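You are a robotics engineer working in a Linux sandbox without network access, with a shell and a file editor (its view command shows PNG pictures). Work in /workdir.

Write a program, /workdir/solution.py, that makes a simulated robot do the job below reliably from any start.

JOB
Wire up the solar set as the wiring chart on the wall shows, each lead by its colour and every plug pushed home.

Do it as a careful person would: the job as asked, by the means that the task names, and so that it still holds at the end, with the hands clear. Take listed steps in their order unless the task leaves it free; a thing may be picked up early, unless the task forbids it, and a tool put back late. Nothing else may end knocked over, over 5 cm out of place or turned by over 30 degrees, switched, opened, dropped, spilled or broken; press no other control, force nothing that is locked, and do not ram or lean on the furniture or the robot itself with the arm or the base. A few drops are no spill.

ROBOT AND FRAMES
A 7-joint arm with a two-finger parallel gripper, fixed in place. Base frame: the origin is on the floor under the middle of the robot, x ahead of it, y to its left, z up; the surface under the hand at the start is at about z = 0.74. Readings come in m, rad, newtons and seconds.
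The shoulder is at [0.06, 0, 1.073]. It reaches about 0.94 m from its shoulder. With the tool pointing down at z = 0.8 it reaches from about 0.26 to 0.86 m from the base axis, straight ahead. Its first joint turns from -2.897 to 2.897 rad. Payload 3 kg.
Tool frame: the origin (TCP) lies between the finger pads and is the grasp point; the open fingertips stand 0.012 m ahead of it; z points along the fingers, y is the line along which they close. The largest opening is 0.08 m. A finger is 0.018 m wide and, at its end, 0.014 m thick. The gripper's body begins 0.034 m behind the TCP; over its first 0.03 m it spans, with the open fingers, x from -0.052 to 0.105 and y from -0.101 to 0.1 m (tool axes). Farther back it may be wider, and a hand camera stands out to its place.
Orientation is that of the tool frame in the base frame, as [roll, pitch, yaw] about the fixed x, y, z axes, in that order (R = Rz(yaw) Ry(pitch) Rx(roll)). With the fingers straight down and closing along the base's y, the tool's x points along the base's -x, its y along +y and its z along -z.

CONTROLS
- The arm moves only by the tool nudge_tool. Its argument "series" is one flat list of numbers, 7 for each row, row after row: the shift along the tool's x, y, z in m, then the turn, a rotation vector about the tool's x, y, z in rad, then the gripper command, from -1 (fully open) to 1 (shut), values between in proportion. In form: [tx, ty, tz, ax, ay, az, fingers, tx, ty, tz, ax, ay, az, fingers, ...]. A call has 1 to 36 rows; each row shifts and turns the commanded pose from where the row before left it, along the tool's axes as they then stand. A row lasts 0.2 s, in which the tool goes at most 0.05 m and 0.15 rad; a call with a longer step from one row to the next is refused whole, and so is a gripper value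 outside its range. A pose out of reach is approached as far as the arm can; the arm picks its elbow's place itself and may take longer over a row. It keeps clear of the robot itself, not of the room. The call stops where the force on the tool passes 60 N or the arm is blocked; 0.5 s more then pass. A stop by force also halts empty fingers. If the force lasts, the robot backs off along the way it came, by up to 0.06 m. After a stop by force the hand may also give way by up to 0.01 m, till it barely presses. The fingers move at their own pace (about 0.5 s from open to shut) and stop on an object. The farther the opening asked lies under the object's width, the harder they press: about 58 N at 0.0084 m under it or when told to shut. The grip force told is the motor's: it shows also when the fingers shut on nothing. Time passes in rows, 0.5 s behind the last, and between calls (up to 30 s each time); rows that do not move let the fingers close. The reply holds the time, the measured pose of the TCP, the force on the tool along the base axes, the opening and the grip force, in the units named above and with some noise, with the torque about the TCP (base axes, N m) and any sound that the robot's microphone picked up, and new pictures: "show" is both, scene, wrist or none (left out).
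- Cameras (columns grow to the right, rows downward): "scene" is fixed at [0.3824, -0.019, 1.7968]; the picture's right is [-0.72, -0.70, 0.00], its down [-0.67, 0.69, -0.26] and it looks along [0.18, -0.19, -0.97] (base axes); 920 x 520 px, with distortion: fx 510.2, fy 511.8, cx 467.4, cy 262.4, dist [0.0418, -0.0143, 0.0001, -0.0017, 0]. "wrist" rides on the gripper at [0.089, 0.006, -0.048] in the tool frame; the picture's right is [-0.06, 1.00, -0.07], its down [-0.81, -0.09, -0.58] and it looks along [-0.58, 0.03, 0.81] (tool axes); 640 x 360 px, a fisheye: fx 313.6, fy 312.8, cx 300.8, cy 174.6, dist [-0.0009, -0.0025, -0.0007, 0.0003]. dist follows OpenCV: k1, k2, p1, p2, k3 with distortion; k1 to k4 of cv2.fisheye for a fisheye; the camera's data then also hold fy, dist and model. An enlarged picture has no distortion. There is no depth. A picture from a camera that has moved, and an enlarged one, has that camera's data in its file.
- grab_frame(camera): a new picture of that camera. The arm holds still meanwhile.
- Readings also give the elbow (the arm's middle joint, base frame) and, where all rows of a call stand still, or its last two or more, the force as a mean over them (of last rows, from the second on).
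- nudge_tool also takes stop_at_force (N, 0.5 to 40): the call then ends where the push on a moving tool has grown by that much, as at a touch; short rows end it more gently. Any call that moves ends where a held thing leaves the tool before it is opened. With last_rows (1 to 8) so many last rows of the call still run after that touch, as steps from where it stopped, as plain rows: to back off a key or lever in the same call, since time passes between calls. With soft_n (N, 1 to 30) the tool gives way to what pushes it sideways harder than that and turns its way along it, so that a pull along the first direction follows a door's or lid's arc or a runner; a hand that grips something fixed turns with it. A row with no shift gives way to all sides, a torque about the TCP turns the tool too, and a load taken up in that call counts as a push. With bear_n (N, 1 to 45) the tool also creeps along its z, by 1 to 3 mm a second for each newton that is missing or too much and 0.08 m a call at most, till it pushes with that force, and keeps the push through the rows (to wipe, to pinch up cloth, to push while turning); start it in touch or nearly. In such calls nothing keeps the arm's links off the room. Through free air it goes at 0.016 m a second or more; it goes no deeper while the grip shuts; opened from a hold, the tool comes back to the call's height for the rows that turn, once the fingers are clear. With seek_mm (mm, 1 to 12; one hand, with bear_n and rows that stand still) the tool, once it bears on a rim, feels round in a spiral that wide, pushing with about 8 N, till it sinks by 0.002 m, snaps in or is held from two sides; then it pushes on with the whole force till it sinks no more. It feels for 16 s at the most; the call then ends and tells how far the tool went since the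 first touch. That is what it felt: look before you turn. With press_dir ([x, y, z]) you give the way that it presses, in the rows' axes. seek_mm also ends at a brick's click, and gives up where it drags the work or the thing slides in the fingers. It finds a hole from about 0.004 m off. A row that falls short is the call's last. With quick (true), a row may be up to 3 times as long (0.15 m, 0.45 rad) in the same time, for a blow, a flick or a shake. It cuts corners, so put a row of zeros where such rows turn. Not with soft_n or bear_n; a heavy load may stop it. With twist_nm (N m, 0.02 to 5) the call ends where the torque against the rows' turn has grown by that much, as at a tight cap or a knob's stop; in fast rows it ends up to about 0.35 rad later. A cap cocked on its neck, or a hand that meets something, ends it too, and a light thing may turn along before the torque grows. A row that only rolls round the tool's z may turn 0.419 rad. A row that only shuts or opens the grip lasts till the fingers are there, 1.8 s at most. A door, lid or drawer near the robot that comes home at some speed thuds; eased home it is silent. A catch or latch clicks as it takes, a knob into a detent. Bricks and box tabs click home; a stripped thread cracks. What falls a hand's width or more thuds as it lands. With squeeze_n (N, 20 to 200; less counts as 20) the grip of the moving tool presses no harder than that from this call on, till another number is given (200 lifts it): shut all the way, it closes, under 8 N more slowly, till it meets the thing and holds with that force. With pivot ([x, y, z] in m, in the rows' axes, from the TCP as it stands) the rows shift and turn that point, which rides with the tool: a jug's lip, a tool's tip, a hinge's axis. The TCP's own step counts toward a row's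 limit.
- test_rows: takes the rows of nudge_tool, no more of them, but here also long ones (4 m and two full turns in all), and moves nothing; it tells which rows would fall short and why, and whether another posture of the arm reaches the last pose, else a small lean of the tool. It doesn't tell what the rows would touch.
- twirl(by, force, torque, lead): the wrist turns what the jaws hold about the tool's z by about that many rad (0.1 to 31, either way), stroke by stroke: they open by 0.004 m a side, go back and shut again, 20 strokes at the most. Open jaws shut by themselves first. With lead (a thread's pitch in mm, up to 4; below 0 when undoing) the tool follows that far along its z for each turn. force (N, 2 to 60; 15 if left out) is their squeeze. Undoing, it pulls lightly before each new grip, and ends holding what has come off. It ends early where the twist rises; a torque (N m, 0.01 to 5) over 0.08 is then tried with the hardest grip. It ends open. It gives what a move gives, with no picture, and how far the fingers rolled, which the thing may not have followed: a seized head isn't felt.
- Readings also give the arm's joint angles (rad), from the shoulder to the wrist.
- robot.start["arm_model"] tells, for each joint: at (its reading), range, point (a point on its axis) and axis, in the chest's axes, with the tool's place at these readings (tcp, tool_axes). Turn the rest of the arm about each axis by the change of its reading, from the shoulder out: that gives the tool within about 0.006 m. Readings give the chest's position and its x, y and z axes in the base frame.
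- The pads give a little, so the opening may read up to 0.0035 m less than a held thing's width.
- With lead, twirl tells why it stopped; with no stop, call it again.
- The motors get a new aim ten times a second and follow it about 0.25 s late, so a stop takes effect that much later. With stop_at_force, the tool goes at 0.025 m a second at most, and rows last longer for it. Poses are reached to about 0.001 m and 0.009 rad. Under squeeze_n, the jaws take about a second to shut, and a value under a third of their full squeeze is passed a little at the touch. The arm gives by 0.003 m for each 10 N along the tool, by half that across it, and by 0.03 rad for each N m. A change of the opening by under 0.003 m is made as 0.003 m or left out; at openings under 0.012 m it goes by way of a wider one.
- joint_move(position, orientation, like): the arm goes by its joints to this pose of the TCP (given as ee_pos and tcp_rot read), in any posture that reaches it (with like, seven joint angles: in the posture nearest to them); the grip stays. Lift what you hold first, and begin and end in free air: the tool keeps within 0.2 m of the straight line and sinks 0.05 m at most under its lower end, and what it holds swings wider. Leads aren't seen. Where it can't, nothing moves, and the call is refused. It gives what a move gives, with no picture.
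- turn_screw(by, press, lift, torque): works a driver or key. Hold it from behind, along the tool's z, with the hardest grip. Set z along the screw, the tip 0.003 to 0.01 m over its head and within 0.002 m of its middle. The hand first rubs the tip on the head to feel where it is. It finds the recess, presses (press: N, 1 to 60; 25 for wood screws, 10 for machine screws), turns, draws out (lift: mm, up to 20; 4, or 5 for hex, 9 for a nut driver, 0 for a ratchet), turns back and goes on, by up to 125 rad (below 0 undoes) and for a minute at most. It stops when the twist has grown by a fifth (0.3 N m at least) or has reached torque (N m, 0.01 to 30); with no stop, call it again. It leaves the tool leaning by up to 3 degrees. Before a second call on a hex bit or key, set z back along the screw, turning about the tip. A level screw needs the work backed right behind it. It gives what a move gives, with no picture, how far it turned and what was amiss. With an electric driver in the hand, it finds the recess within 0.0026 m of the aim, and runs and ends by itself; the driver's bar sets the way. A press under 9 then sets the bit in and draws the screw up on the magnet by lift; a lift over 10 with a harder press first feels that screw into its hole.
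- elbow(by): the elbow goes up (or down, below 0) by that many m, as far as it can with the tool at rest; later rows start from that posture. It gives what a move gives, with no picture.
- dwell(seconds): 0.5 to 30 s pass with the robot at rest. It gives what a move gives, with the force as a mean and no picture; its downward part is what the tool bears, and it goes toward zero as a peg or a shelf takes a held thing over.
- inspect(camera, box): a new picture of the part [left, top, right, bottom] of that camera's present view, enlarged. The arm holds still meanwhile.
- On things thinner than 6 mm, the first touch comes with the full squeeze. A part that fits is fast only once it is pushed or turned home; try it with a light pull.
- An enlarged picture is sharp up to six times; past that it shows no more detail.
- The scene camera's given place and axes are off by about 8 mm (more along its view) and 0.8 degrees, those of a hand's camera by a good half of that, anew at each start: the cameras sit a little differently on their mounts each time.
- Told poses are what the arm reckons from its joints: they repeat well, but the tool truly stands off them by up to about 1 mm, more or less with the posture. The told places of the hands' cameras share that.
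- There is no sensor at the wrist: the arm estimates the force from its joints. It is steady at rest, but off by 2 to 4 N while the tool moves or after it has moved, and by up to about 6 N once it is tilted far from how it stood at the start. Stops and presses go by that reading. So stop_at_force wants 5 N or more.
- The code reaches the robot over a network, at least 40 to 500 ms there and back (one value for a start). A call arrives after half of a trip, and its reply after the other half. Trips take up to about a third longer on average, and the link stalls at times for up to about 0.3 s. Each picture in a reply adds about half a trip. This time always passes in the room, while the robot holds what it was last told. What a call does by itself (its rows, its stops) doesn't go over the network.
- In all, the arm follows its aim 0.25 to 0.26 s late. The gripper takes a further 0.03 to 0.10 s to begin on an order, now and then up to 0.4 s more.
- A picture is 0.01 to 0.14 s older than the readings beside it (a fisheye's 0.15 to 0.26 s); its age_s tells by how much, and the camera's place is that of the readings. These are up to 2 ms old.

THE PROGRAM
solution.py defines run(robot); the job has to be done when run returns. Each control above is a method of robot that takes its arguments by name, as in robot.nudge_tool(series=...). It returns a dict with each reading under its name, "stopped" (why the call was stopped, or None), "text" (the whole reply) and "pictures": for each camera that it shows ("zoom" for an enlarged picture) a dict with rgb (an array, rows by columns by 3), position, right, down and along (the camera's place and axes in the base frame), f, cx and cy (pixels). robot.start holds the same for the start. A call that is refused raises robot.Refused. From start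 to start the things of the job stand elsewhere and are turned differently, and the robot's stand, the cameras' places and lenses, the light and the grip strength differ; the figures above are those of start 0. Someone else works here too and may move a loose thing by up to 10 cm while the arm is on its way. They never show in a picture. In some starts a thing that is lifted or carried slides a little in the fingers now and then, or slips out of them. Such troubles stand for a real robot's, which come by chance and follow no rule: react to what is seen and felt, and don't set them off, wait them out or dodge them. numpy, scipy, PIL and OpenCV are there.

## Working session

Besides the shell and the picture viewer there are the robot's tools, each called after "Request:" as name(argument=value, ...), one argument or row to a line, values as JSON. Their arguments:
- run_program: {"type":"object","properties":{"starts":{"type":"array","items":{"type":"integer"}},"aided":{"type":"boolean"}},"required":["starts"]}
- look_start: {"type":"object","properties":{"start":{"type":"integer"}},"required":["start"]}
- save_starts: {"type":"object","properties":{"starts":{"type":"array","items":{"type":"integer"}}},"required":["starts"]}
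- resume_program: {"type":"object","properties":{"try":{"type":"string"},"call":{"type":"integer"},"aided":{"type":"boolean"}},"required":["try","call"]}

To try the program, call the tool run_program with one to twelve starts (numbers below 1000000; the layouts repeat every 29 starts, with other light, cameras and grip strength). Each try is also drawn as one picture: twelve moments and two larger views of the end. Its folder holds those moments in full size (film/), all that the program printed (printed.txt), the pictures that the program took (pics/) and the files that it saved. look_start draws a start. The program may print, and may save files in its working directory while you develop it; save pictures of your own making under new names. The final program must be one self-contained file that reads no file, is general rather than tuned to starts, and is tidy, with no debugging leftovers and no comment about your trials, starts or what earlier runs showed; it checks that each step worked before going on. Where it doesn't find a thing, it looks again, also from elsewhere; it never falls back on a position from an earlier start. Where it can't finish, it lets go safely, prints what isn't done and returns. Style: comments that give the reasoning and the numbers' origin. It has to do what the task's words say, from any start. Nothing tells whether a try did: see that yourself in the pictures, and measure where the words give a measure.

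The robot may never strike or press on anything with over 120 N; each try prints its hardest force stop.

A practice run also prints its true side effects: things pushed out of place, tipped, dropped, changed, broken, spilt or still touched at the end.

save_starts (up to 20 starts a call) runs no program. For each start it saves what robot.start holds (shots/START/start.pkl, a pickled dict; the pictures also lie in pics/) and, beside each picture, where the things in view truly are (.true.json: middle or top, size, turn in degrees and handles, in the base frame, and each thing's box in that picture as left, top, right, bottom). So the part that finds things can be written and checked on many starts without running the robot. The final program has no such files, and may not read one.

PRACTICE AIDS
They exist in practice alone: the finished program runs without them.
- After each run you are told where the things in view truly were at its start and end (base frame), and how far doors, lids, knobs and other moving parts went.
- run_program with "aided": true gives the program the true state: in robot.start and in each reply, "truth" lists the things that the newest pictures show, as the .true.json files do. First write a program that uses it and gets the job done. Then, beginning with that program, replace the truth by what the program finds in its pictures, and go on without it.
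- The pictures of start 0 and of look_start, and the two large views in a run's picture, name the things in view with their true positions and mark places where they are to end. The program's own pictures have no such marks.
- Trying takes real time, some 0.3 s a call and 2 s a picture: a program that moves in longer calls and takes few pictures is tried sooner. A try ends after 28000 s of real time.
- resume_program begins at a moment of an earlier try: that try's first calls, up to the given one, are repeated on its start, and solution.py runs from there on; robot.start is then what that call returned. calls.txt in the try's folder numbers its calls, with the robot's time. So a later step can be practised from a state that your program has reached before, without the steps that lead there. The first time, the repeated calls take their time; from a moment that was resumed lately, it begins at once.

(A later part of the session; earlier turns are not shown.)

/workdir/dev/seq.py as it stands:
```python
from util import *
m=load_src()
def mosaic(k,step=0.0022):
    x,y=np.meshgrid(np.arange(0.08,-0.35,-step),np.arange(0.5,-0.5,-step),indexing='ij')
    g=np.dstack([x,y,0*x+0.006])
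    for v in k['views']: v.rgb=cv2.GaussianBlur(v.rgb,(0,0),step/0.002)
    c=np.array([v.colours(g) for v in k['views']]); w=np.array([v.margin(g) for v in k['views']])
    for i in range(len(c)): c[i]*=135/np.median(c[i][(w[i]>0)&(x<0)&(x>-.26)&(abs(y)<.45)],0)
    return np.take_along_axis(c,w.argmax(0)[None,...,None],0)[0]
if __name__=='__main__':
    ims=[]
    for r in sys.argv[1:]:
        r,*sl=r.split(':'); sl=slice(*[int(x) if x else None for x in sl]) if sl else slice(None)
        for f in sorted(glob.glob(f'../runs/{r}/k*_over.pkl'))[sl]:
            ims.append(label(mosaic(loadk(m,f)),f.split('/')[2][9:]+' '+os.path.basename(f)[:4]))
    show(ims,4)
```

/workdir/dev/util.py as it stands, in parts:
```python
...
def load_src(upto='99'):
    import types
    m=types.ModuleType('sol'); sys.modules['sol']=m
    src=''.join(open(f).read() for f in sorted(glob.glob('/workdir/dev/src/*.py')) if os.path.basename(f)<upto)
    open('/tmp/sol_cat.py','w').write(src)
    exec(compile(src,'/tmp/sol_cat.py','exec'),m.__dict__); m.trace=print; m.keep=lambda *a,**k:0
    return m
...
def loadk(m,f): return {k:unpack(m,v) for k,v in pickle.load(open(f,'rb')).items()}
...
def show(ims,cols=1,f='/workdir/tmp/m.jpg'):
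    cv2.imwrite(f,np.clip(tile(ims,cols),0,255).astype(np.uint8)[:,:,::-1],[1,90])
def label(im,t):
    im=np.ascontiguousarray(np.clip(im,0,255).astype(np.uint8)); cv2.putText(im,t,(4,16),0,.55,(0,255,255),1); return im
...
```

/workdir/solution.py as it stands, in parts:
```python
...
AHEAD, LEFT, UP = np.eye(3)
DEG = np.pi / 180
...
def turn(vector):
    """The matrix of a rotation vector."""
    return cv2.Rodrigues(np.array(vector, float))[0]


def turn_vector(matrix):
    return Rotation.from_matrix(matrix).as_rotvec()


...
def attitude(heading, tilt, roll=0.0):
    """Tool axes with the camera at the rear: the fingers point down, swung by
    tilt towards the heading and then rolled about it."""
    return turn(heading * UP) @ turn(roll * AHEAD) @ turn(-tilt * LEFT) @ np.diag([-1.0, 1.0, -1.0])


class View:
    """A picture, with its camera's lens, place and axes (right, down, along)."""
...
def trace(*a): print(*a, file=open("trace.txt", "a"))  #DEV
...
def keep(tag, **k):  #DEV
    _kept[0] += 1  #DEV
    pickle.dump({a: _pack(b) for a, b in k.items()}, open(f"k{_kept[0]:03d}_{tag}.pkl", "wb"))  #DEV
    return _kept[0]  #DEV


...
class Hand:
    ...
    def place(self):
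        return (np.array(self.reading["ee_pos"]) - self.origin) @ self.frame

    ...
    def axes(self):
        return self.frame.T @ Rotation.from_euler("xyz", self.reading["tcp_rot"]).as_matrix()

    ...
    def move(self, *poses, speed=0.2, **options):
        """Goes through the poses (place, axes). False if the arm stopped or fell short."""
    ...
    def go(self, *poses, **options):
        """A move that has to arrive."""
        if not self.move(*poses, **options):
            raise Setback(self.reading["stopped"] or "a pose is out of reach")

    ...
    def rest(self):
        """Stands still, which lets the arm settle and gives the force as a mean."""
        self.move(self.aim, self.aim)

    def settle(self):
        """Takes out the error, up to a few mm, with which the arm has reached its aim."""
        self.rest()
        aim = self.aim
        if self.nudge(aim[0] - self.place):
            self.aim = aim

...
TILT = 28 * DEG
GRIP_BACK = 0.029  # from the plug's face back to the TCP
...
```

View /workdir/tmp/m.jpg

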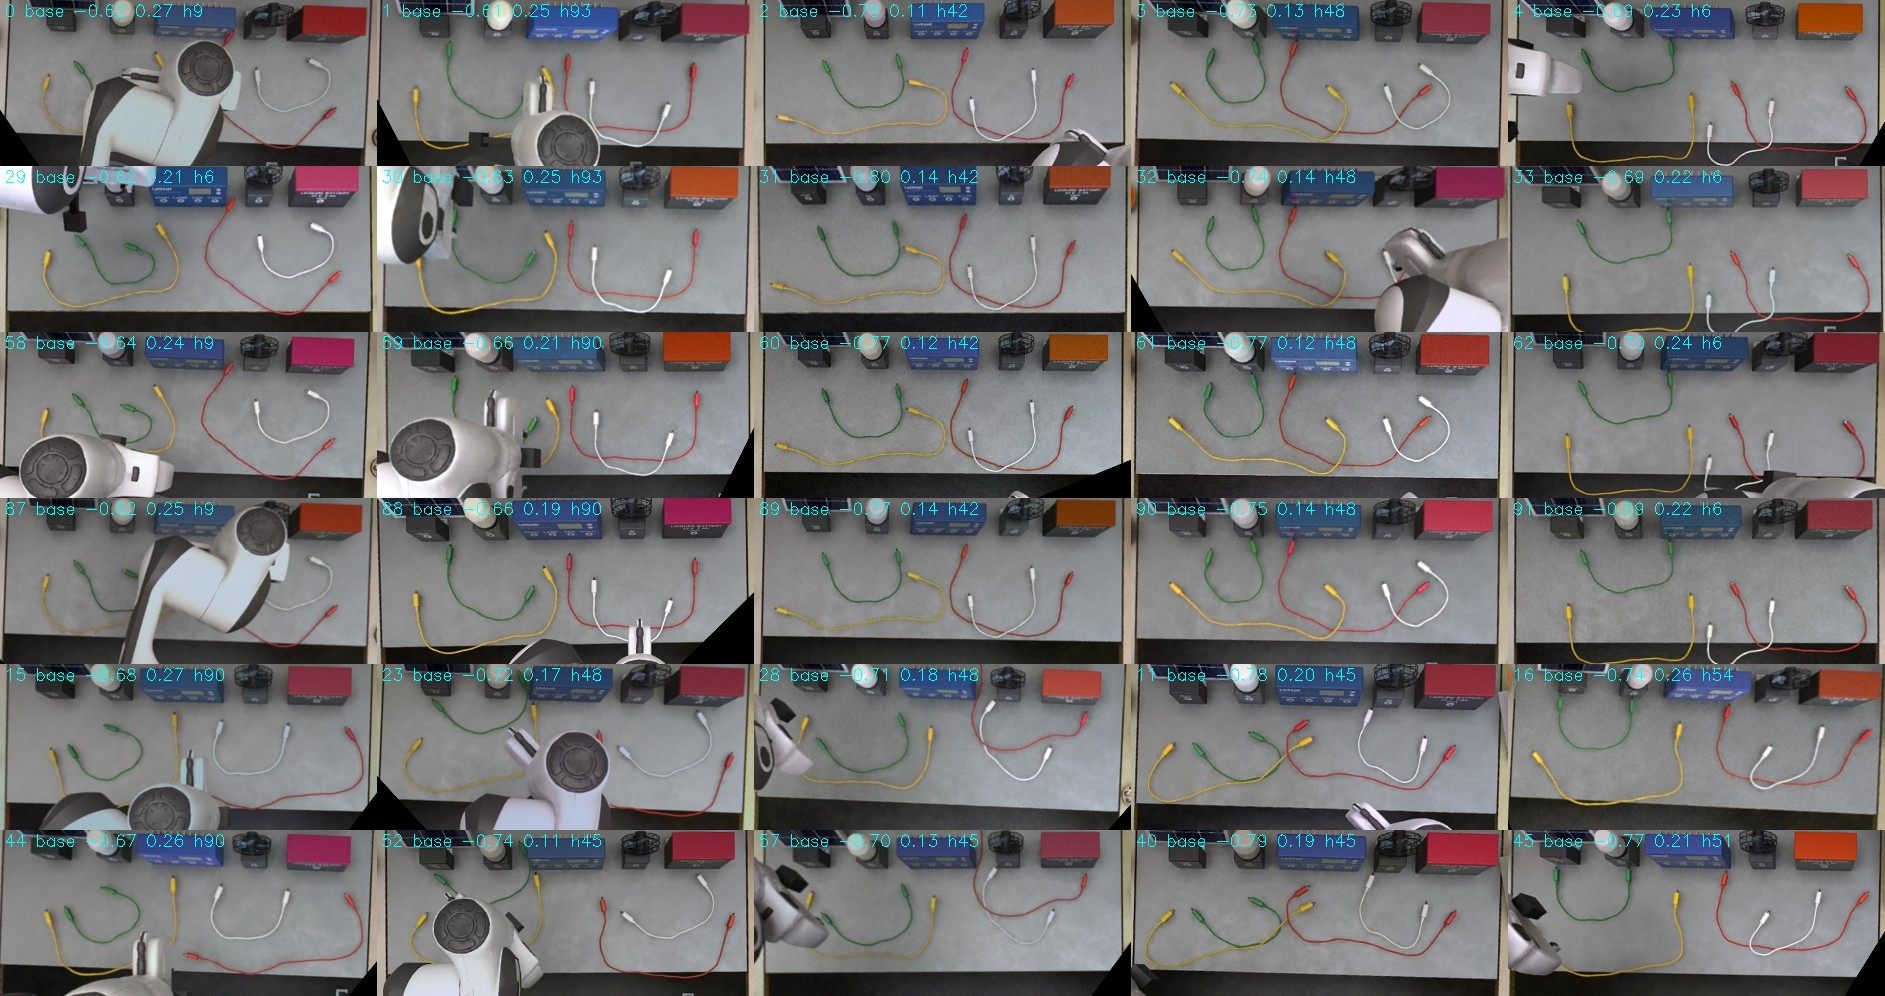

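View /workdir/runs/015_start8/pics/045_zoom.png

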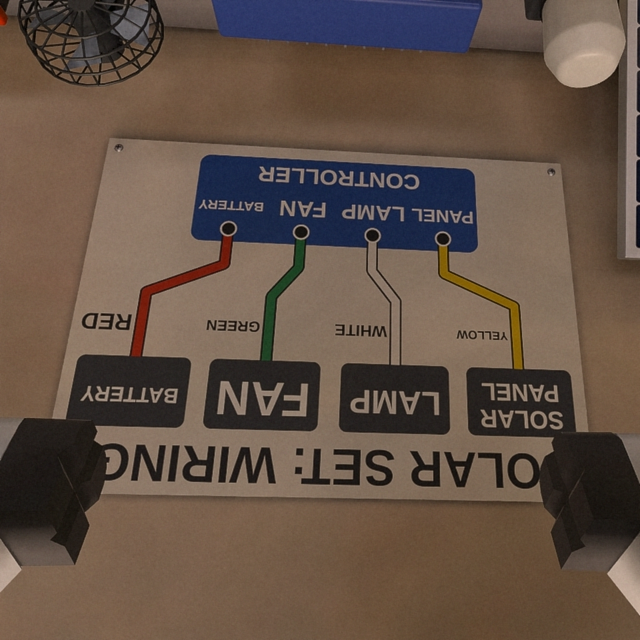

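```bash
cd /workdir/dev; python seq.py 015_start8 015_start0
```

```text
(no output)
```

View /workdir/tmp/m.jpg

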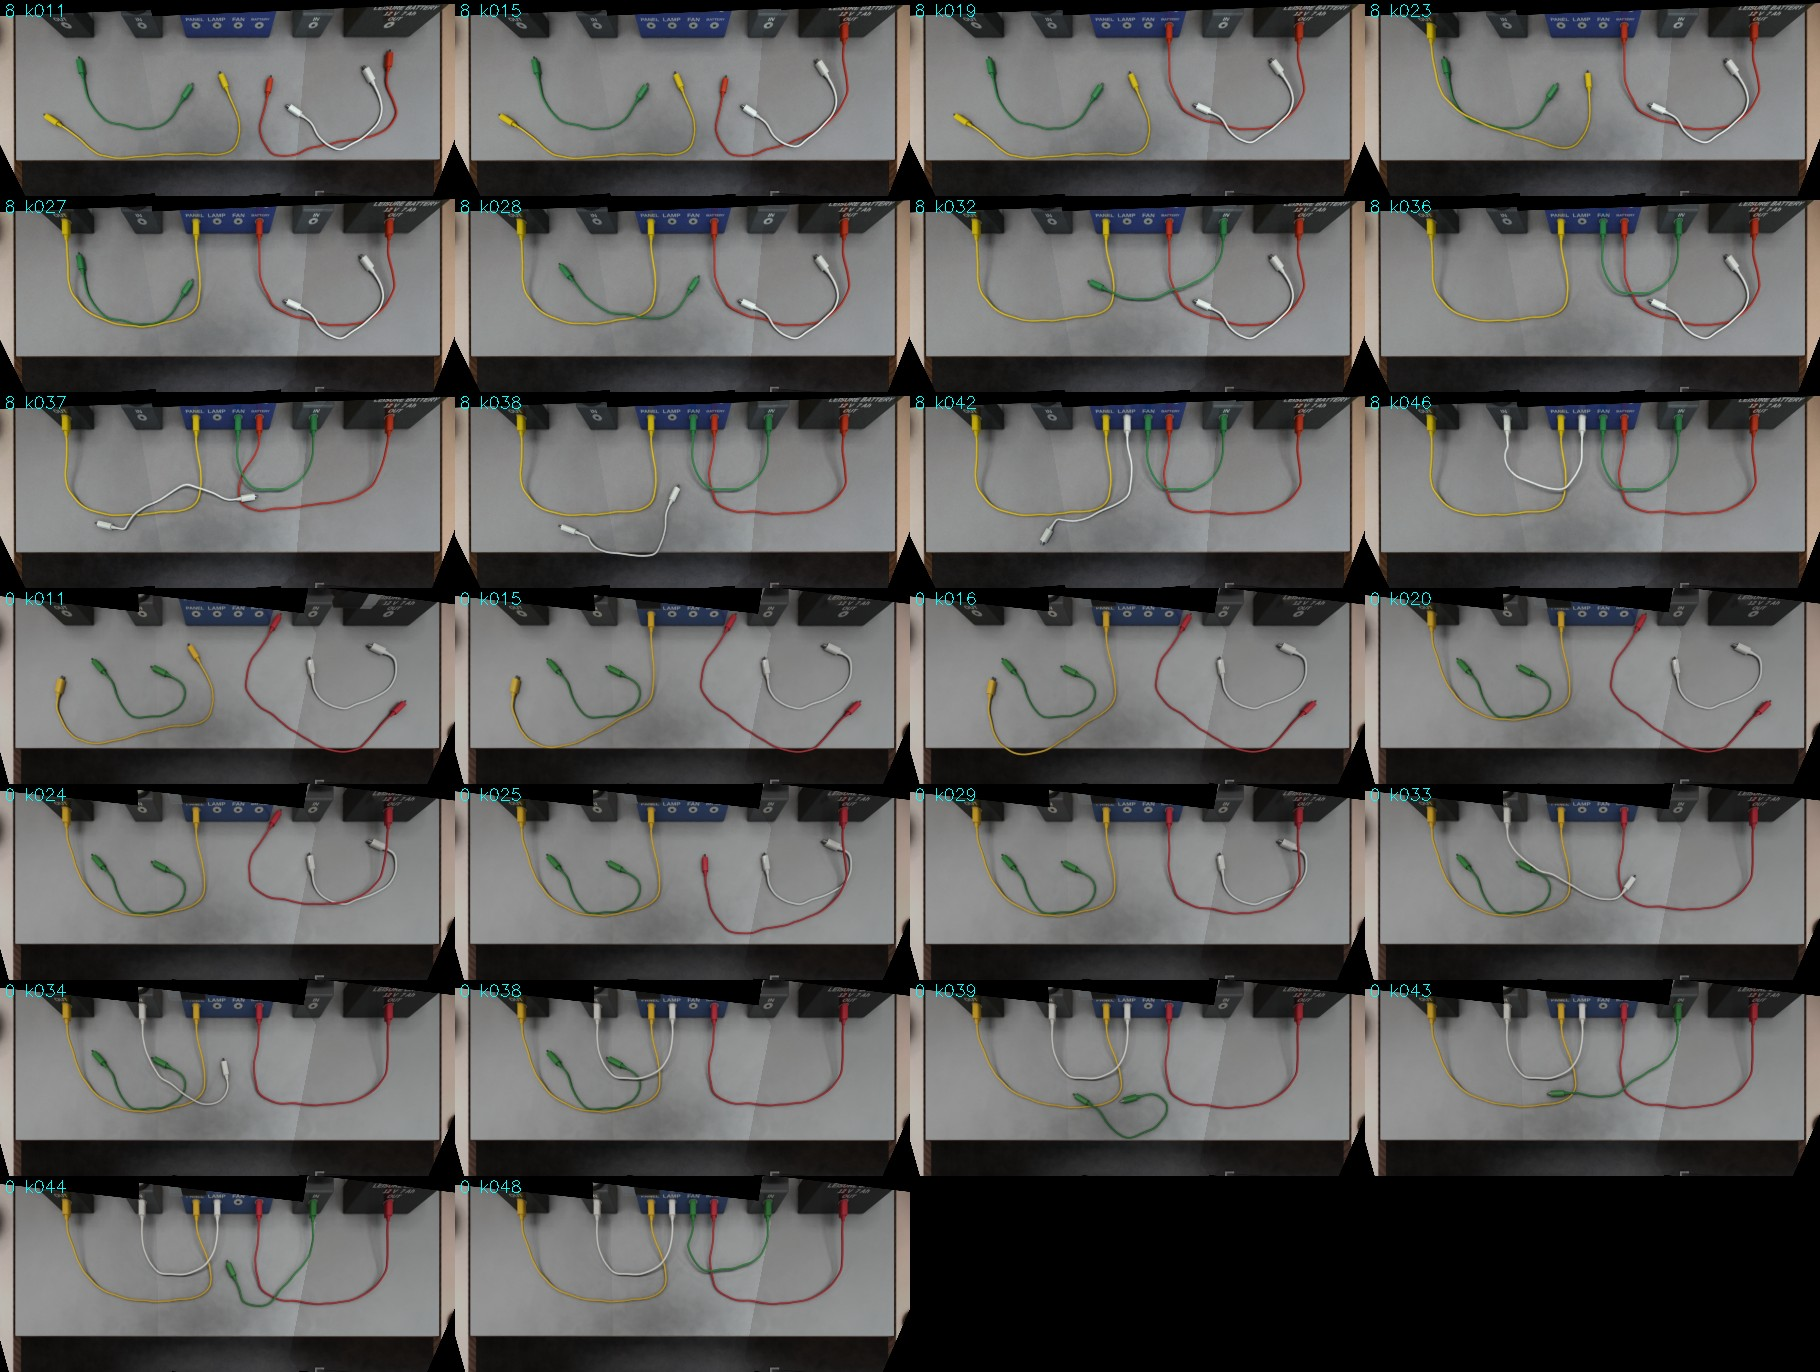

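```bash
cd /workdir/dev; ls ../runs/015_start15/film ../runs/015_start28/film; python - <<'E'
from util import *
m=load_src()
ims=[]
for f in ('015_start15/k045_over','015_start28/k033_over'):
    k=loadk(m,f'../runs/{f}.pkl')
    print(k['views'][0].place)
    ims+=[cv2.resize(v.rgb,(480,int(480*v.rgb.shape[0]/v.rgb.shape[1]))) for v in k['views'][::-1]]
show(ims,3)
E
```

```text
../runs/015_start15/film:
00_0s.png
01_36s.png
02_80s.png
03_104s.png
04_147s.png
05_211s.png
06_298s.png
07_418s.png
08_585s.png
09_684s.png
10_800s.png
11_905s.png

../runs/015_start28/film:
00_0s.png
01_24s.png
02_52s.png
03_81s.png
04_110s.png
05_144s.png
06_183s.png
07_234s.png
08_295s.png
09_401s.png
10_510s.png
11_619s.png
[-0.2368 -0.0399  0.1834]
[-0.3238  0.0034  0.4886]
```

View /workdir/tmp/m.jpg

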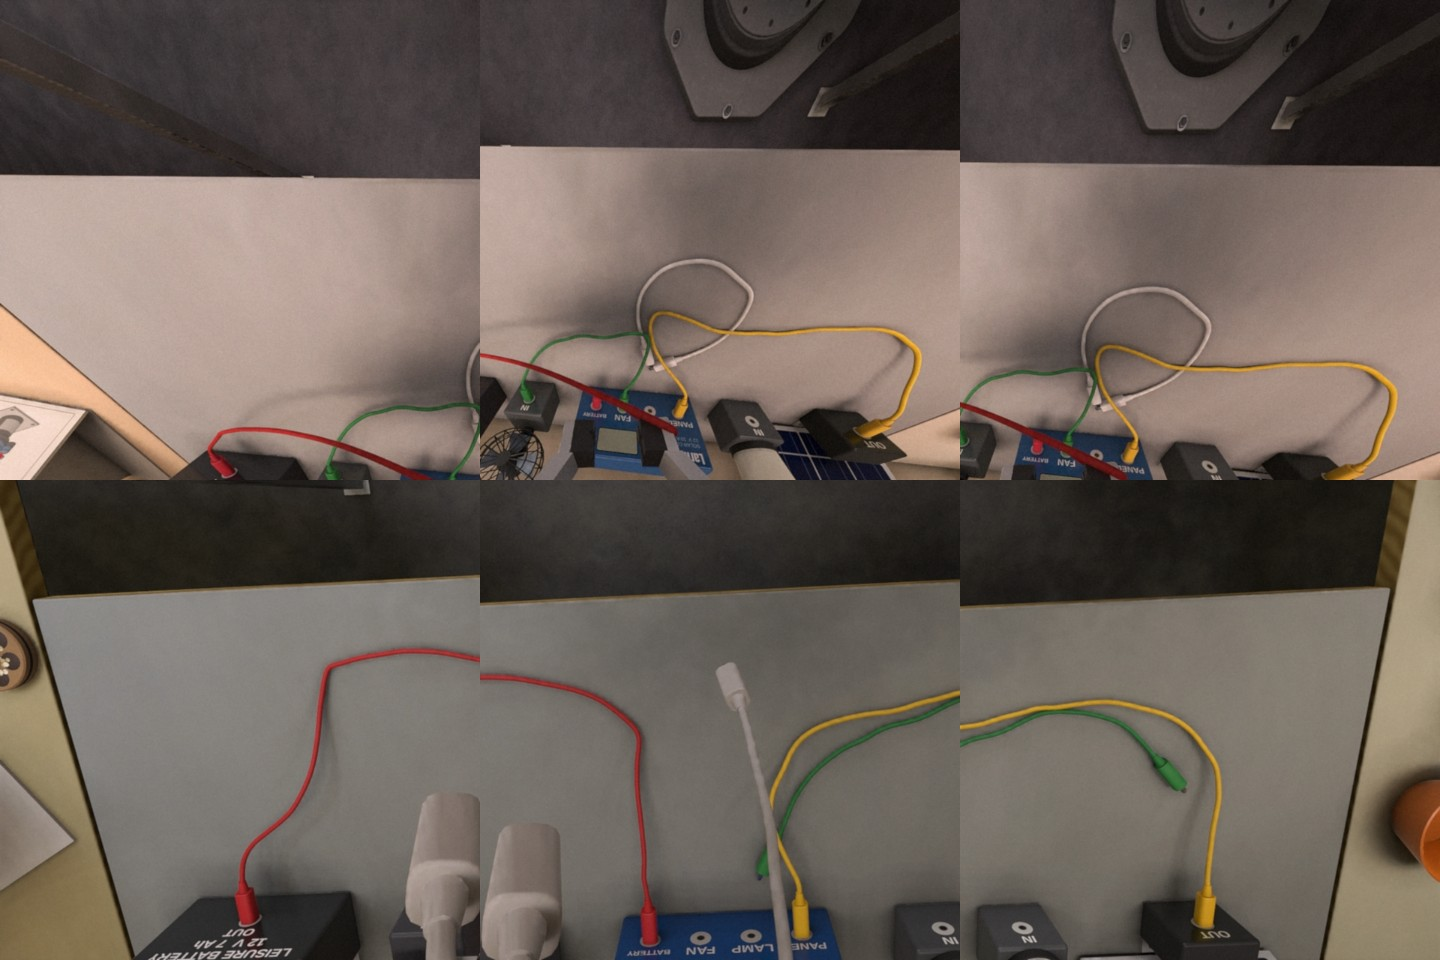

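```bash
cd /workdir/runs; grep -A22 "^plug_in red.*-> 7" 015_start16/trace.txt | grep -v "^$\|^==\|^tug\|tug grip" | cut -c1-200 | head -70; echo; grep -A12 "^plug_in red.*-> 7" 015_start18/trace.txt | grep -v "^$\|^==" | cut -c1-200 | head -24; cat ../dev/held.py
```

```text
plug_in red [-0.1628 -0.3656] -18 -> 7
  close [(array([0.3, 0.6]), 1, 0.06)]
  grip [ 1.1 -0.6  0.4] open -1.5 roll 0 [-0.07, 0.96, 0.229, 1.602, 0.314, 0.171, -0.838]
    push 9 [-4.5 -0.1  0.7] [-1.  1.  2.]  True
    push 20 [-1.7 -0.3  0.5] [0. 1. 3.]  True
    push 31 [-1.4 -0.3  0.2] [-3.  3.  3.]  True
  SETBACK the plug did not go home [-0.1391 -0.3587  0.0492] [-3.0004  0.6061  2.    ] 0.0109
plug_in red [-0.1247 -0.3596] -2 -> 7
  close [(array([-0.3,  0.4]), 1, 0.07)]
  grip [-3.  -0.   0.4] open -1.6 roll 0 [0.024, 1.023, 0.143, 1.407, 0.539, 0.415, -1.227]
    push 9 [-7.7 -0.1  1. ] [-2.  1.  0.]  True
    push 20 [-6.1 -0.3  0.3] [-2.  1.  2.]  True
    push 31 [-4.2 -0.2 -0.2] [-3. -1.  1.]  True
    push 40 [-4.1 -1.1 -0.8] [-3. -1. -2.]  True
    push 9 [-10.   -0.1  -0.2] [-3.  1.  1.]  True
    push 20 [-10.   -1.2  -1.5] [-5.  0.  2.]  True
    push 9 [-10.   -0.4  -0. ] [-2.  1.  2.]  True
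    push 20 [-9.8 -0.8 -0.1] [-1. -0.  1.]  True
    push 9 [-9.7 -0.4  0.1] [-2. -0.  1.]  True
    push 20 [-9.7 -0.6  0.4] [-4.  1.  0.]  True
    push 9 [-9.7 -0.5  0.3] [-2. -1. -1.]  True
    push 20 [-9.5 -0.5 -0.5] [-1. -3. -1.]  True
  SETBACK the plug did not go home [-0.1397 -0.3585  0.0504] [-0.8456  0.0708 -0.3   ] 0.0108
plug_in red [-0.1954 -0.3204] 1 -> 7
  close [(array([-0.1,  0.5]), 1, 0.05)]
  grip [-0.2  0.3 -0.6] open -1.5 roll 0 [-0.044, 0.841, 0.194, 1.745, 0.747, 0.311, -1.52]
    push 9 [-5.3  0.1 -0.9] [ 0. -1.  0.]  True
    push 20 [-4.  -0.2 -0.7] [-1. -1.  0.]  True
    push 31 [-3.1 -0.6 -0.9] [-3.  1. -0.]  True
    push 40 [-2.8 -0.8 -1.3] [-3. -1.  1.]  True
  SETBACK the plug did not go home [-0.1395 -0.3591  0.0512] [ 0.522  -1.3919  0.6   ] 0.0107
plug_in red [-0.1619 -0.3409] -5 -> 7
  close [(array([0.2, 0.4]), 0, 0.05)]
  grip [-0.4 -1.   2.3] open -1.5 roll 0 [-0.091, 0.929, 0.265, 1.634, 0.459, 0.257, -1.182]
    push 9 [-4.2 -0.2 -0.6] [-2. -1.  1.]  True
    push 20 [-3.6 -0.2 -0.4] [-4.  2.  0.]  True
    push 31 [ 1.1 -0.8 -1.6] [ 0.  1. -1.] snap True
plug_in white [-0.1181 -0.181 ] -30 -> 1
  close [(array([-0.4,  0.2]), 1, 0.04)]
  grip [-1.5 -1.2  1.1] open -1.6 roll 0 [0.4, 0.798, -0.014, 1.967, 0.117, -0.11, -0.075]
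    push 9 [-6.9 -0.1  0.5] [-1. -1. -0.]  True
    push 20 [-5.3 -0.   0.6] [-1. -0.  1.]  True
    push 31 [-3.3 -0.1 -0.9] [-3. -2.  1.]  True
    push 40 [ 0.3  0.1 -0.5] [-6. -2.  5.] snap True
plug_in white [-0.0962 -0.0045] -13 -> 3
  close [(array([-0.6,  0.6]), 0, 0.04)]

plug_in red [-0.1898 -0.3309] 3 -> 7
  close [(array([ 0.3, -0. ]), 0, 0.05)]
  grip [-0.6 -0.4  0.8] open -1.0 roll 0 [-0.248, 0.833, 0.176, 1.756, 0.789, 0.375, -1.667]
    push 9 [-5.8 -0.3 -0.4] [ 0. -2. -1.]  True
    push 20 [-4.  -1.5 -0.5] [ 0. -3. -3.]  True
    push 31 [-3.1 -1.9 -1.8] [-5.  0.  2.]  True
    push 40 [-0.3 -1.3 -2.2] [-3.  1. -0.]  True
    push 50 [ 2.6 -0.4 -1.8] [ 6. -4. -6.]  False
  SETBACK the plug did not go home [-0.1091 -0.3301  0.0502] [ 0.8139 -1.322  -2.3   ] 0.0115
plug_in red [-0.0987 -0.3287] 0 -> 7
  close [(array([ 0.1, -0.2]), 0, 0.06)]
  grip [-1.9  0.5 -0.2] open -1.0 roll 0 [-0.145, 0.97, 0.18, 1.527, 0.59, 0.372, -1.353]
    push 9 [-6.6 -0.4 -0.3] [-1. -0. -2.]  True
    push 20 [-5.1 -0.9 -0.2] [-1. -4. -1.]  True
    push 31 [-0.3 -0.7 -0.9] [-0. -3. -0.] snap True
plug_in yellow [-0.0372  0.2002] 5 -> 0
  close [(array([-0.5, -0.1]), -1, 0.04)]
  grip [-1.3 -1.3 -0.3] open -1.0 roll 0 [0.801, 0.724, -0.047, 2.187, -0.19, -0.26, 0.145]
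    push 9 [-6.4 -0.3 -0.3] [-0. -1.  0.]  True
    push 20 [-4.8 -0.3 -0.5] [ 1. -1. -0.]  True
from util import *
m=load_src()
ims=[]
for r in sys.argv[2:]:
    for f in sorted(glob.glob(f'../runs/{r}/k*_held.pkl'))[:int(sys.argv[1])]:
        k=loadk(m,f); ims.append(label(cv2.resize(k['view'].rgb,(300,300)),r[9:]+' '+os.path.basename(f)[:4]))
show(ims,6)
```

```bash
cd /workdir/dev; python - <<'E'
from util import *
m=load_src()
ims=[]
for f in ('16/k026','16/k027','16/k030','16/k031','16/k035','16/k036','16/k041','16/k042','18/k013','18/k014','18/k017','18/k018'):
    try: k=loadk(m,f'../runs/015_start{f}_held.pkl')
    except Exception as e: print(e); continue
    v=k['view']; ims.append(label(cv2.resize(v.rgb,(320,320)),f))
import seq
for f in ('16/k024','16/k028','16/k033','16/k039','18/k011','18/k015'):
    k=loadk(seq.m,f'../runs/015_start{f}_over.pkl'); ims.append(label(seq.mosaic(k,0.0013)[:320,-340:-20],f))
show(ims,6)
E
```

```text
(no output)
```

View /workdir/tmp/m.jpg

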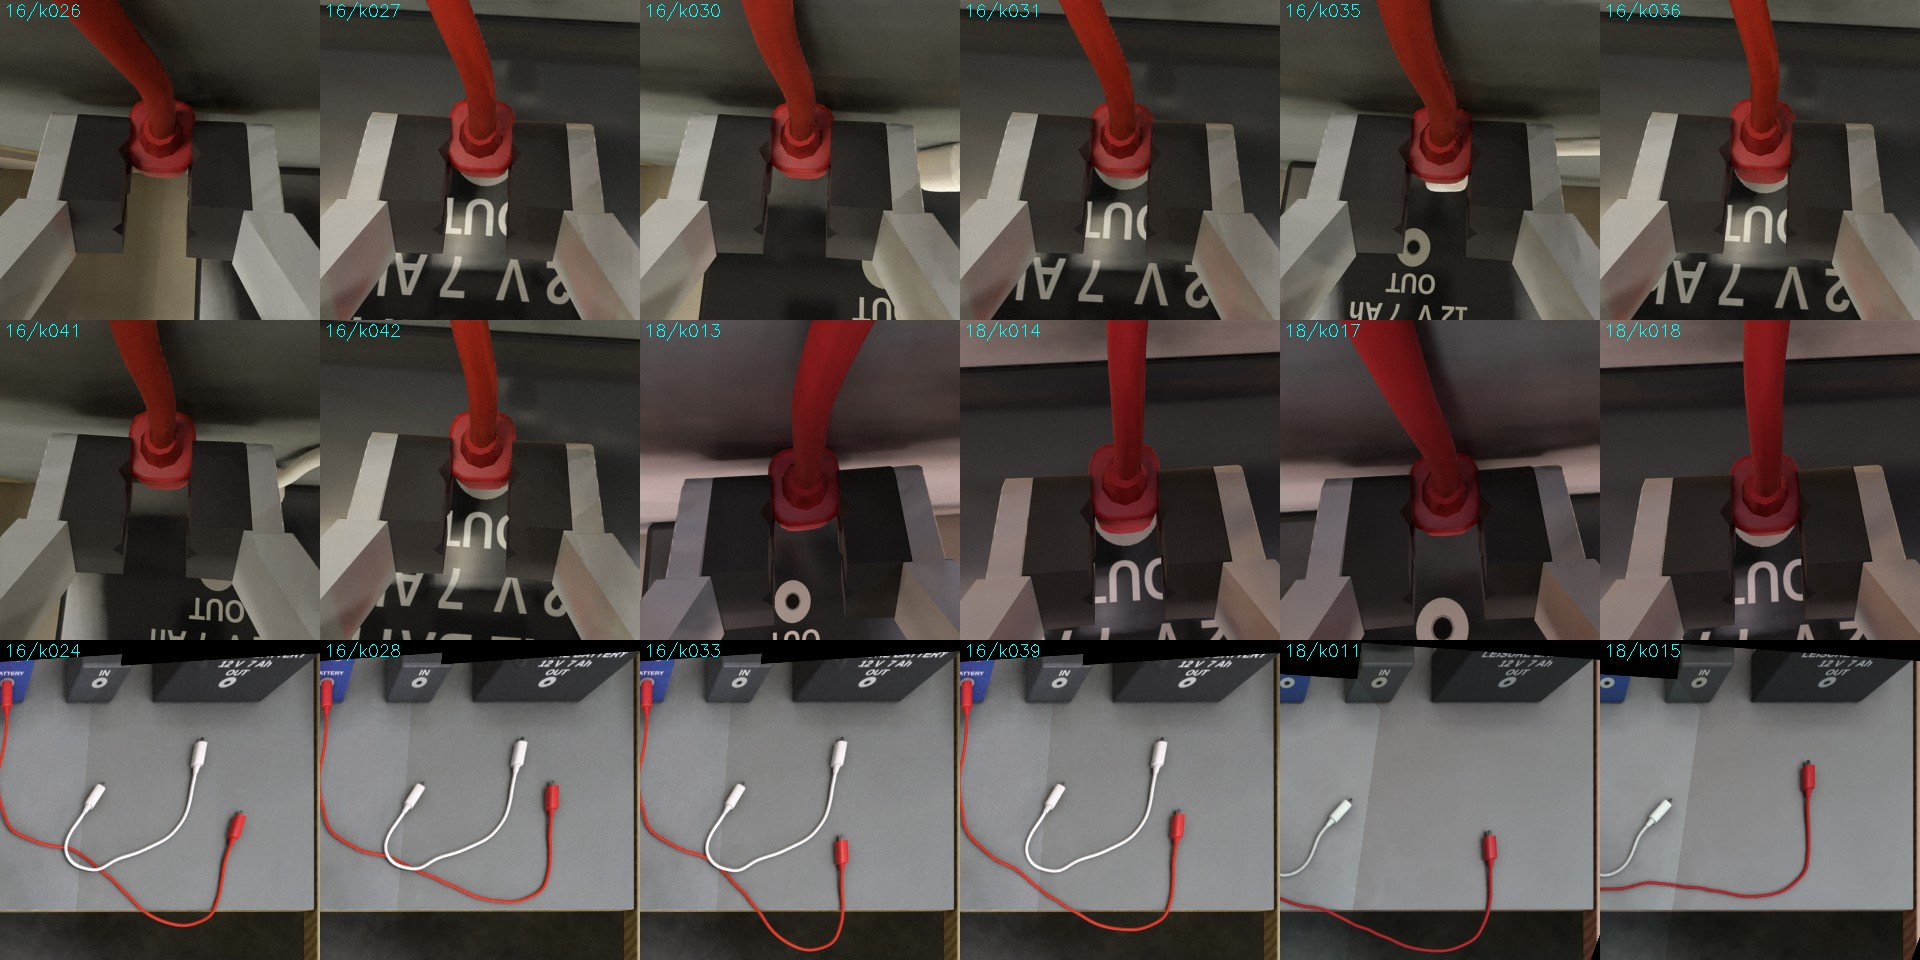

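```bash
cd /workdir/runs; for r in 011_start16 012_start16 014_start16; do echo == $r; head -c 2500 $r/printed.txt; done; cat ../dev/ex7.py; grep -n "sockets" -A3 015_start16/trace.txt | cut -c1-300
```

```text
== 011_start16
== 012_start16
== 014_start16
Traceback (most recent call last):
  File "solution.py", line 1103, in run
    job.overlook(0); job.press(list(job.filled)[0]); job.overlook(0)
                     ~~~~~~~~~^^^^^^^^^^^^^^^^^^^^^
  File "solution.py", line 1051, in press
    raise Setback("the plug did not go home")
<run_path>.Setback: the plug did not go home

def run(robot):
    hand=object.__new__(Hand); hand.robot=robot; hand.reading=robot.start; hand.heard=''; hand.gap=OPEN
    hand.origin=np.array([0.6521,-0.1513,0.7389]); hand.frame=turn(UP*np.arctan2(0.1107,0.9939)); hand.aim=hand.place,hand.axes
    trace(hand.place,hand.force); P=hand.aim
    for z in (0.03,0.022,0.019,0.017,0.016,0.015,0.014,0.013,0.012,0.011):
        p=at_height(P,z); hand.move(p,p,p,speed=0.012); trace(z,hand.place,hand.force,hand.reading['torque'])
    robot.grab_frame(camera='wrist'); robot.grab_frame(camera='scene')
    for i in range(4):
        hand.move(at_height(P,0.045),speed=0.05)
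        hand.move(at_height(P,0.008),speed=0.012,stop_at_force=6); trace(hand.place,hand.force,hand.reading['stopped'])
3:sockets [[   1.2486   -0.2874   -0.1863   -0.0648    0.0309    0.2201    0.7754    0.6017]
4- [ 329.9826  175.0359   62.7703   20.9591  -20.9534  -62.776  -174.8917 -329.4438]
5- [  37.9595   37.9753   38.0435   38.0329   38.0896   38.0121   38.0162   38.4591]] {'yellow': [0, 2], 'green': [4, 6], 'red': [5, 7], 'white': [1, 3]} frame [0.6431 0.4571 0.7485] [0.6456 0.7637]
6-
```

```bash
cd /workdir/runs; for r in 011_start16 012_start16; do echo == $r; head -c 1800 $r/trace.txt; done; cat ../dev/ex6.py; grep -n "k24 \|k28 \|k33 " 015_start16/trace.txt | cut -c1-60; grep -n "inspect" 015_start16/calls.txt | sed -n 20,42p | tr '\n' ' '
```

```text
== 011_start16
--- 0 0 (0, 0, 0) pre [-4.  -0.  -0.6] [ 0.2 -0.  -0.2]
0 [ 0.2  0.5 -0.3] [0.5 1.2 0.1] [0.03 0.15 0.19] 
2 [ 0.9  0.4 -0.3] [-2.2  2.9  0.9] [-0.06  0.18  0.14] 
4 [ 2.1  0.5 -0.6] [-8.1  2.9  1.2] [-0.02  0.01  0.16] 
6 [ 2.6  0.5 -0.6] [-12.2   3.4   2. ] [-0.04 -0.03  0.06] 
8 [ 3.2  0.3 -0.5] [-15.4   3.5   5.3] [-0.09  0.22  0.05] 
out 
--- 0 0 (0, 3, 0) pre [-3.6 -0.3 -0.1] [ 0.3  3.  -0.1]
0 [-0.5  0.2 -0.3] [2.3 0.2 1. ] [-0.03  0.2  -0.02] 
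2 [ 0.8  0.6 -0.4] [-1.1  1.9  2.1] [-0.22  0.22 -0.11] 
4 [ 2.   0.3 -0.5] [-5.4  2.3  3.2] [-0.2   0.19 -0.09] 
6 [ 2.6  0.6 -0.5] [-10.1   1.5   2.6] [-0.14  0.13 -0.09] 
8 [ 3.5  0.4 -0.4] [-14.5  -0.1   2.9] [0.07 0.13 0.03] 
10 [ 4.3  0.6 -0.3] [-18.   -0.4   4.1] [0.04 0.1  0.  ] 
out 
--- 0 0 (0, -3, 0) pre [-4.1 -0.3 -0.3] [ 0.1 -2.6 -0.1]
0 [-0.7 -0.3 -0. ] [ 1.4 -1.6  0.6] [0.15 0.13 0.01] 
2 [ 0.5  0.3 -0.2] [-3.   0.6  2.1] [0.1  0.06 0.11] 
4 [ 1.7  0.5 -0.1] [-6.5  1.2  2.3] [ 0.02 -0.04  0.05] 
6 [ 2.5  0.6 -0. ] [-9.9  1.   3.1] [-0.01 -0.11  0.05] 
8 [ 3.1  0.3 -0.4] [-13.5   2.1   3.7] [0.03 0.03 0.05] 
10 [ 3.1  0.3 -0.4] [-17.    1.5   5.2] [0.04 0.02 0.04] 
out 
--- 0 0 (0, 0, 3) pre [-4.4 -0.1 -0.3] [-0.2  0.1  3. ]
0 [ 0.1  0.3 -0.3] [1.2 0.1 0.3] [0.17 0.28 0.2 ] 
2 [ 0.7  0.2 -0.3] [-1.3  0.5  1.1] [0.21 0.27 0.26] 
4 [ 1.8  0.3 -0.3] [-6.6  1.3  0.6] [0.2  0.1  0.27] 
6 [ 2.5  0.3 -0.2] [-8.2  1.7  1.7] [0.06 0.26 0.2 ] 
8 [ 3.5  0.3 -0.2] [-12.7   2.6   3.3] [-0.04  0.29  0.24] 
10 [ 4.   0.3 -0.1] [-19.1   3.6   5.2] [-0.03  0.24  0.24] 
out 
--- 0 0 (0, 0, -3) pre [-4.3  0.5 -0.3] [ 0.   0.1 -3. ]
0 [-0.   0.3 -0.2] [-1.3 -0.5 -0.7] [-0.06 -0.02  0.02] 
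2 [ 1.   0.3 -0.3] [-5.6  0.6  1.5] [-0.14  0.06 -0.02] 
4 [ 1.5  0.3 -0.3] [-10.4   0.5   2. ] [-0.12 -0.01 -0.01] 
6 [ 2.9  0.4 -0.2] [-13.4== 012_start16
--- 0.0005 -0.003 (0, 0, 0) pre [-3.8  0.4 -3.6] [-0.0409  0.0631  0.0458] [(array([-0.1694,  0.4083,  0.0071]), 90, -1.0, [0.75, 0.762]), (array([-0.0276,  0.0634,  0.0361]), 90, -40.0, [0.778, 0.791])]
0 [ 0.1  0.6 -3.2] [-0.   0.2 -0.3] 
3 [ 0.6  0.8 -2.9] [-7.9  0.2  0.7] 
6 [ 0.6  0.8 -2.8] [-18.6   0.6   3.2] 
    out 6 [ 0.6  0.8 -2.8] [-18.6   0.7   3.1] 
    out 2 [ 0.6  0.8 -3. ] [-4.7  0.1 -0.1] 
    out -2 [-2.5  0.8 -3.4] [-1.  -0.6 -2. ] 
    out -6 [-6.3  0.4 -3.5] [ 0.9 -0.3 -1.6] 
    out -10 [-9.9  0.7 -3.6] [ 2.4  0.2 -1.2] 
--- 0.002 -0.0012 (0, 0, 0) pre [-3.5  2.2 -1.3] [-0.0406  0.0649  0.0481] [(array([-0.1694,  0.4083,  0.0071]), 90, -1.0, [0.75, 0.762]), (array([-0.0267,  0.0655,  0.0381]), 90, -41.0, [0.781, 0.793])]
0 [ 0.2  2.4 -1. ] [ 1.1 -0.1  1.4] 
3 [ 1.2  1.4 -0.7] [-4.3  0.1  1.2] 
6 [ 2.5  1.5 -0.7] [-11.8   0.6   4.6] 
9 [ 3.6  1.5 -0.5] [-17.4   0.1   6.6] 
    out 5 [ 3.6  1.5 -0.7] [-6.2 -0.3  3.8] 
    out 1 [ 3.5  1.5 -0.9] [ 5.  -1.6  1.4] 
    out -3 [-2.9  2.7 -1.1] [6.9 0.  0.5] 
    out -7 [-6.7  2.3 -1.3] [ 1.9 -0.3  1.7] 
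    out -11 [-10.9   3.   -1.4] [ 1.  -0.5  1.9] 
--- 0.0005 -0.0012 (0, 6, 0) pre [-3.8  0.1 -0.8] [-0.0395  0.0628  0.0524] [(array([-0.1694,  0.4083,  0.0071]), 90, -1.0, [0.75, 0.762]), (array([-0.027 ,  0.0627,  0.0411]), 85, -41.0, [0.782, 0.798])]
0 [ 0.2  1.1 -0.9] [ 0.1 -0.8 -0.4] 
3 [ 1.8  0.9 -0.6] [-5.9  2.1  1.9] 
6 [ 2.5  0.8 -0.7] [-13.5   2.7   5.8] 
9 [ 3.6  1.  -0.5] [-20.7   4.    5.3] 
    out 5 [ 3.6  1.  -0.7] [-10.6   3.    2.6] 
    out 1 [ 3.5  1.  -0.9] [ 3.3  2.5 -0.7] 
    out -3 [ 3.3  1.  -1. ] [14.7  1.7 -3.3] 
    out -7 [-6.6  0.6 -0.8] [1.3 1.4 1. ] 
    out -11 [-10.2   0.   -1.2] [ 0.5 -0.1  2.3] 
--- 0.0005 -0.0012 (0, 0, 0) pre [-3.4  0.7 -1. ] [-0.0405  0.0634  0.04
def run(robot):
    hand=object.__new__(Hand); hand.robot=robot; hand.reading=robot.start; hand.heard=''; hand.gap=0
    hand.origin=np.array([0.6433,0.4572,0.7489]); hand.frame=turn(UP*np.arctan2(0.7643,0.6449)); hand.aim=hand.place,hand.axes
    S=np.array([-0.00015,0.0627,0.03796]); R=attitude(0,TILT)
    tip=np.array([0.029+0.008,0,-(0.0173-0.0059)])
    def pose(depth,dy=0,dzz=0,rot=(0,0,0)):
        Q=turn(np.array(rot)*DEG); return (S+[depth,dy,dzz]-Q@tip,Q@R)
    for dy,dzz,rot in ((0.0005,-0.003,(0,0,0)),(0.002,-0.0012,(0,0,0)),(0.0005,-0.0012,(0,6,0)),(0.0005,-0.0012,(0,0,0)),(0.0005,-0.0012,(0,3,0))):
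        hand.go(pose(-0.004,dy,dzz,rot),speed=0.03); hand.settle(); hand.rest(); F0=hand.force; hand.heard=''
        ref=pose(0,0,0,rot)[0]
        r=robot.grab_frame(camera='wrist')
        trace('---',dy,dzz,rot,'pre',((hand.place-ref)*1000).round(1),hand.place,[(((np.array(t['centre'])-hand.origin)@hand.frame).round(4),t['tilt'],t['yaw'],t['foot_top_z']) for t in r['truth'] if 'yellow plug' in str(t)] if 'truth' in r else '')
        for d in np.arange(0,0.04,0.003):
            hand.move(pose(d,dy,dzz,rot),pose(d,dy,dzz,rot),pose(d,dy,dzz,rot),speed=0.01)
            trace(round(d*1000),((hand.place-ref)*1000).round(1),(hand.force-F0).round(1),hand.heard)
            if (hand.force-F0)[0]<(-15 if dy!=0.0005 or dzz<-0.002 or rot[1]>5 else -40) or 'snap' in hand.heard: break
        hand.heard=''
        for d in np.arange(d,-0.012,-0.004)[-5:]:
            hand.move(pose(d,dy,dzz,rot),pose(d,dy,dzz,rot),pose(d,dy,dzz,rot),speed=0.01)
            trace('    out',round(d*1000),((hand.place-ref)*1000).round(1),(hand.force-F0).round(1),hand.heard)
        keep('held',view=View(robot.inspect(camera='wrist',box=[220,20,400,200])['pictures']['zoom']))
37:== k24 t=279 Y.Y..R.. out [0.7, 1.1, 1.5] g(-24,356,1,0.1
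46:== k28 t=348 Y.Y..R.. out [0.5, 0.1, 1.0] g(-24,357,1,0.1
68:== k33 t=499 Y.Y..R.. out [0.2, 0.4, 1.4] g(-24,357,1,0.1
128:128 240.0 s inspect 129:129 240.8 s inspect 130:130 241.5 s inspect 146:146 279.2 s inspect 147:147 280.1 s inspect 148:148 280.8 s inspect 151:151 288.2 s inspect 157:157 299.8 s inspect 161:161 312.7 s inspect 177:177 348.1 s inspect 178:178 348.8 s inspect 179:179 349.5 s inspect 182:182 355.0 s inspect 188:188 366.4 s inspect 192:192 378.1 s inspect 234:234 462.6 s inspect 235:235 463.4 s inspect 236:236 464.1 s inspect 252:252 499.5 s inspect 253:253 500.2 s inspect 254:254 500.9 s inspect 257:257 506.5 s inspect 263:263 518.0 s inspect 
```

```bash
cd /workdir/dev; cat > ex9.py <<'E'
def run(robot):
    hand=object.__new__(Hand); hand.robot=robot; hand.reading=robot.start; hand.heard=''; hand.gap=0
    hand.origin=np.array([0.6431,0.4571,0.7485]); hand.frame=turn(UP*np.arctan2(0.7637,0.6456)); hand.aim=hand.place,hand.axes
    R=attitude(0,TILT); home=hand.place.copy(); home[0]=0.0006-GRIP_BACK
    trace(hand.place)
    for gain in (0.0002,0,0.0002,0):
        hand.go((home-0.013*AHEAD,R),speed=0.01); hand.settle(); hand.rest(); F0=hand.force; hand.heard=''
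        trace('---',gain,((hand.place-home)*1000).round(1),F0)
        side=np.zeros(3)
        for d in np.arange(-0.007,0.025,0.0025):
            p=(home+side+d*AHEAD,R)
            hand.move(p,p,p,speed=0.01); F=hand.force-F0
            trace(round(d*1000,1),((hand.place-home)*1000).round(1),F.round(1),(side*1000).round(1),(turn_vector(hand.axes@R.T)/DEG).round(1),hand.heard)
            side+=gain*F*[0,1,1]
            if F[0]<-46 or 'snap' in hand.heard: break
        hand.heard=''
        hand.move((hand.place,R),(home-0.03*AHEAD,R),speed=0.01); trace('out',hand.heard,((hand.place-home)*1000).round(1))
        keep('held',view=View(robot.inspect(camera='wrist',box=[220,20,400,200])['pictures']['zoom']))
E
cat src/*.py ex9.py > ../solution.py
```

```text
(no output)
```

Request:
resume_program(
  try="015_start16",
  call=161,
)

```text
start 16: the program ran to its end; ended at 440 s after 64 calls; force stops 0; side effects: solar red lead a is still touched; picture: runs/017_start16/film.png
truly, at the start (base frame, m): yellow lead middle [0.353, 0.398, 0.752]; yellow plug middle [0.222, 0.591, 0.756], turned 0.0 degrees; yellow plug middle [0.555, 0.427, 0.756], turned -48.0 degrees; red lead middle [0.704, 0.194, 0.752]; red plug middle [0.929, 0.127, 0.756], turned -82.0 degrees; red plug middle [0.682, 0.388, 0.756], turned -54.0 degrees; white lead middle [0.704, 0.178, 0.755]; white plug middle [0.7, 0.246, 0.756], turned -72.0 degrees; white plug middle [0.84, 0.2, 0.756], turned -51.0 degrees; green lead middle [0.373, 0.545, 0.753]; green plug middle [0.497, 0.55, 0.756], turned -39.0 degrees; green plug middle [0.353, 0.667, 0.756], turned -39.0 degrees
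truly, at the end (base frame, m): yellow lead middle [0.414, 0.471, 0.762]; yellow plug middle [0.382, 0.661, 0.787], turned -40.0 degrees; yellow plug middle [0.586, 0.487, 0.788], turned -40.0 degrees; red lead middle [0.692, 0.21, 0.763]; red plug middle [0.866, 0.209, 0.789], turned -41.0 degrees; red plug middle [0.681, 0.406, 0.787], turned -40.0 degrees; white lead middle [0.705, 0.178, 0.754]; white plug middle [0.701, 0.246, 0.756], turned -73.0 degrees; white plug middle [0.84, 0.2, 0.756], turned -51.0 degrees; green lead middle [0.373, 0.545, 0.753]; green plug middle [0.497, 0.55, 0.756], turned -39.0 degrees; green plug middle [0.353, 0.667, 0.756], turned -39.0 degrees; furred valve middle [0.945, -0.045, 0.762], turned -80.0 degrees; valve middle [0.827, -0.164, 0.762], turned -66.0 degrees; leaflet middle [1.195, 0.004, 0.892], turned -40.0 degrees
```

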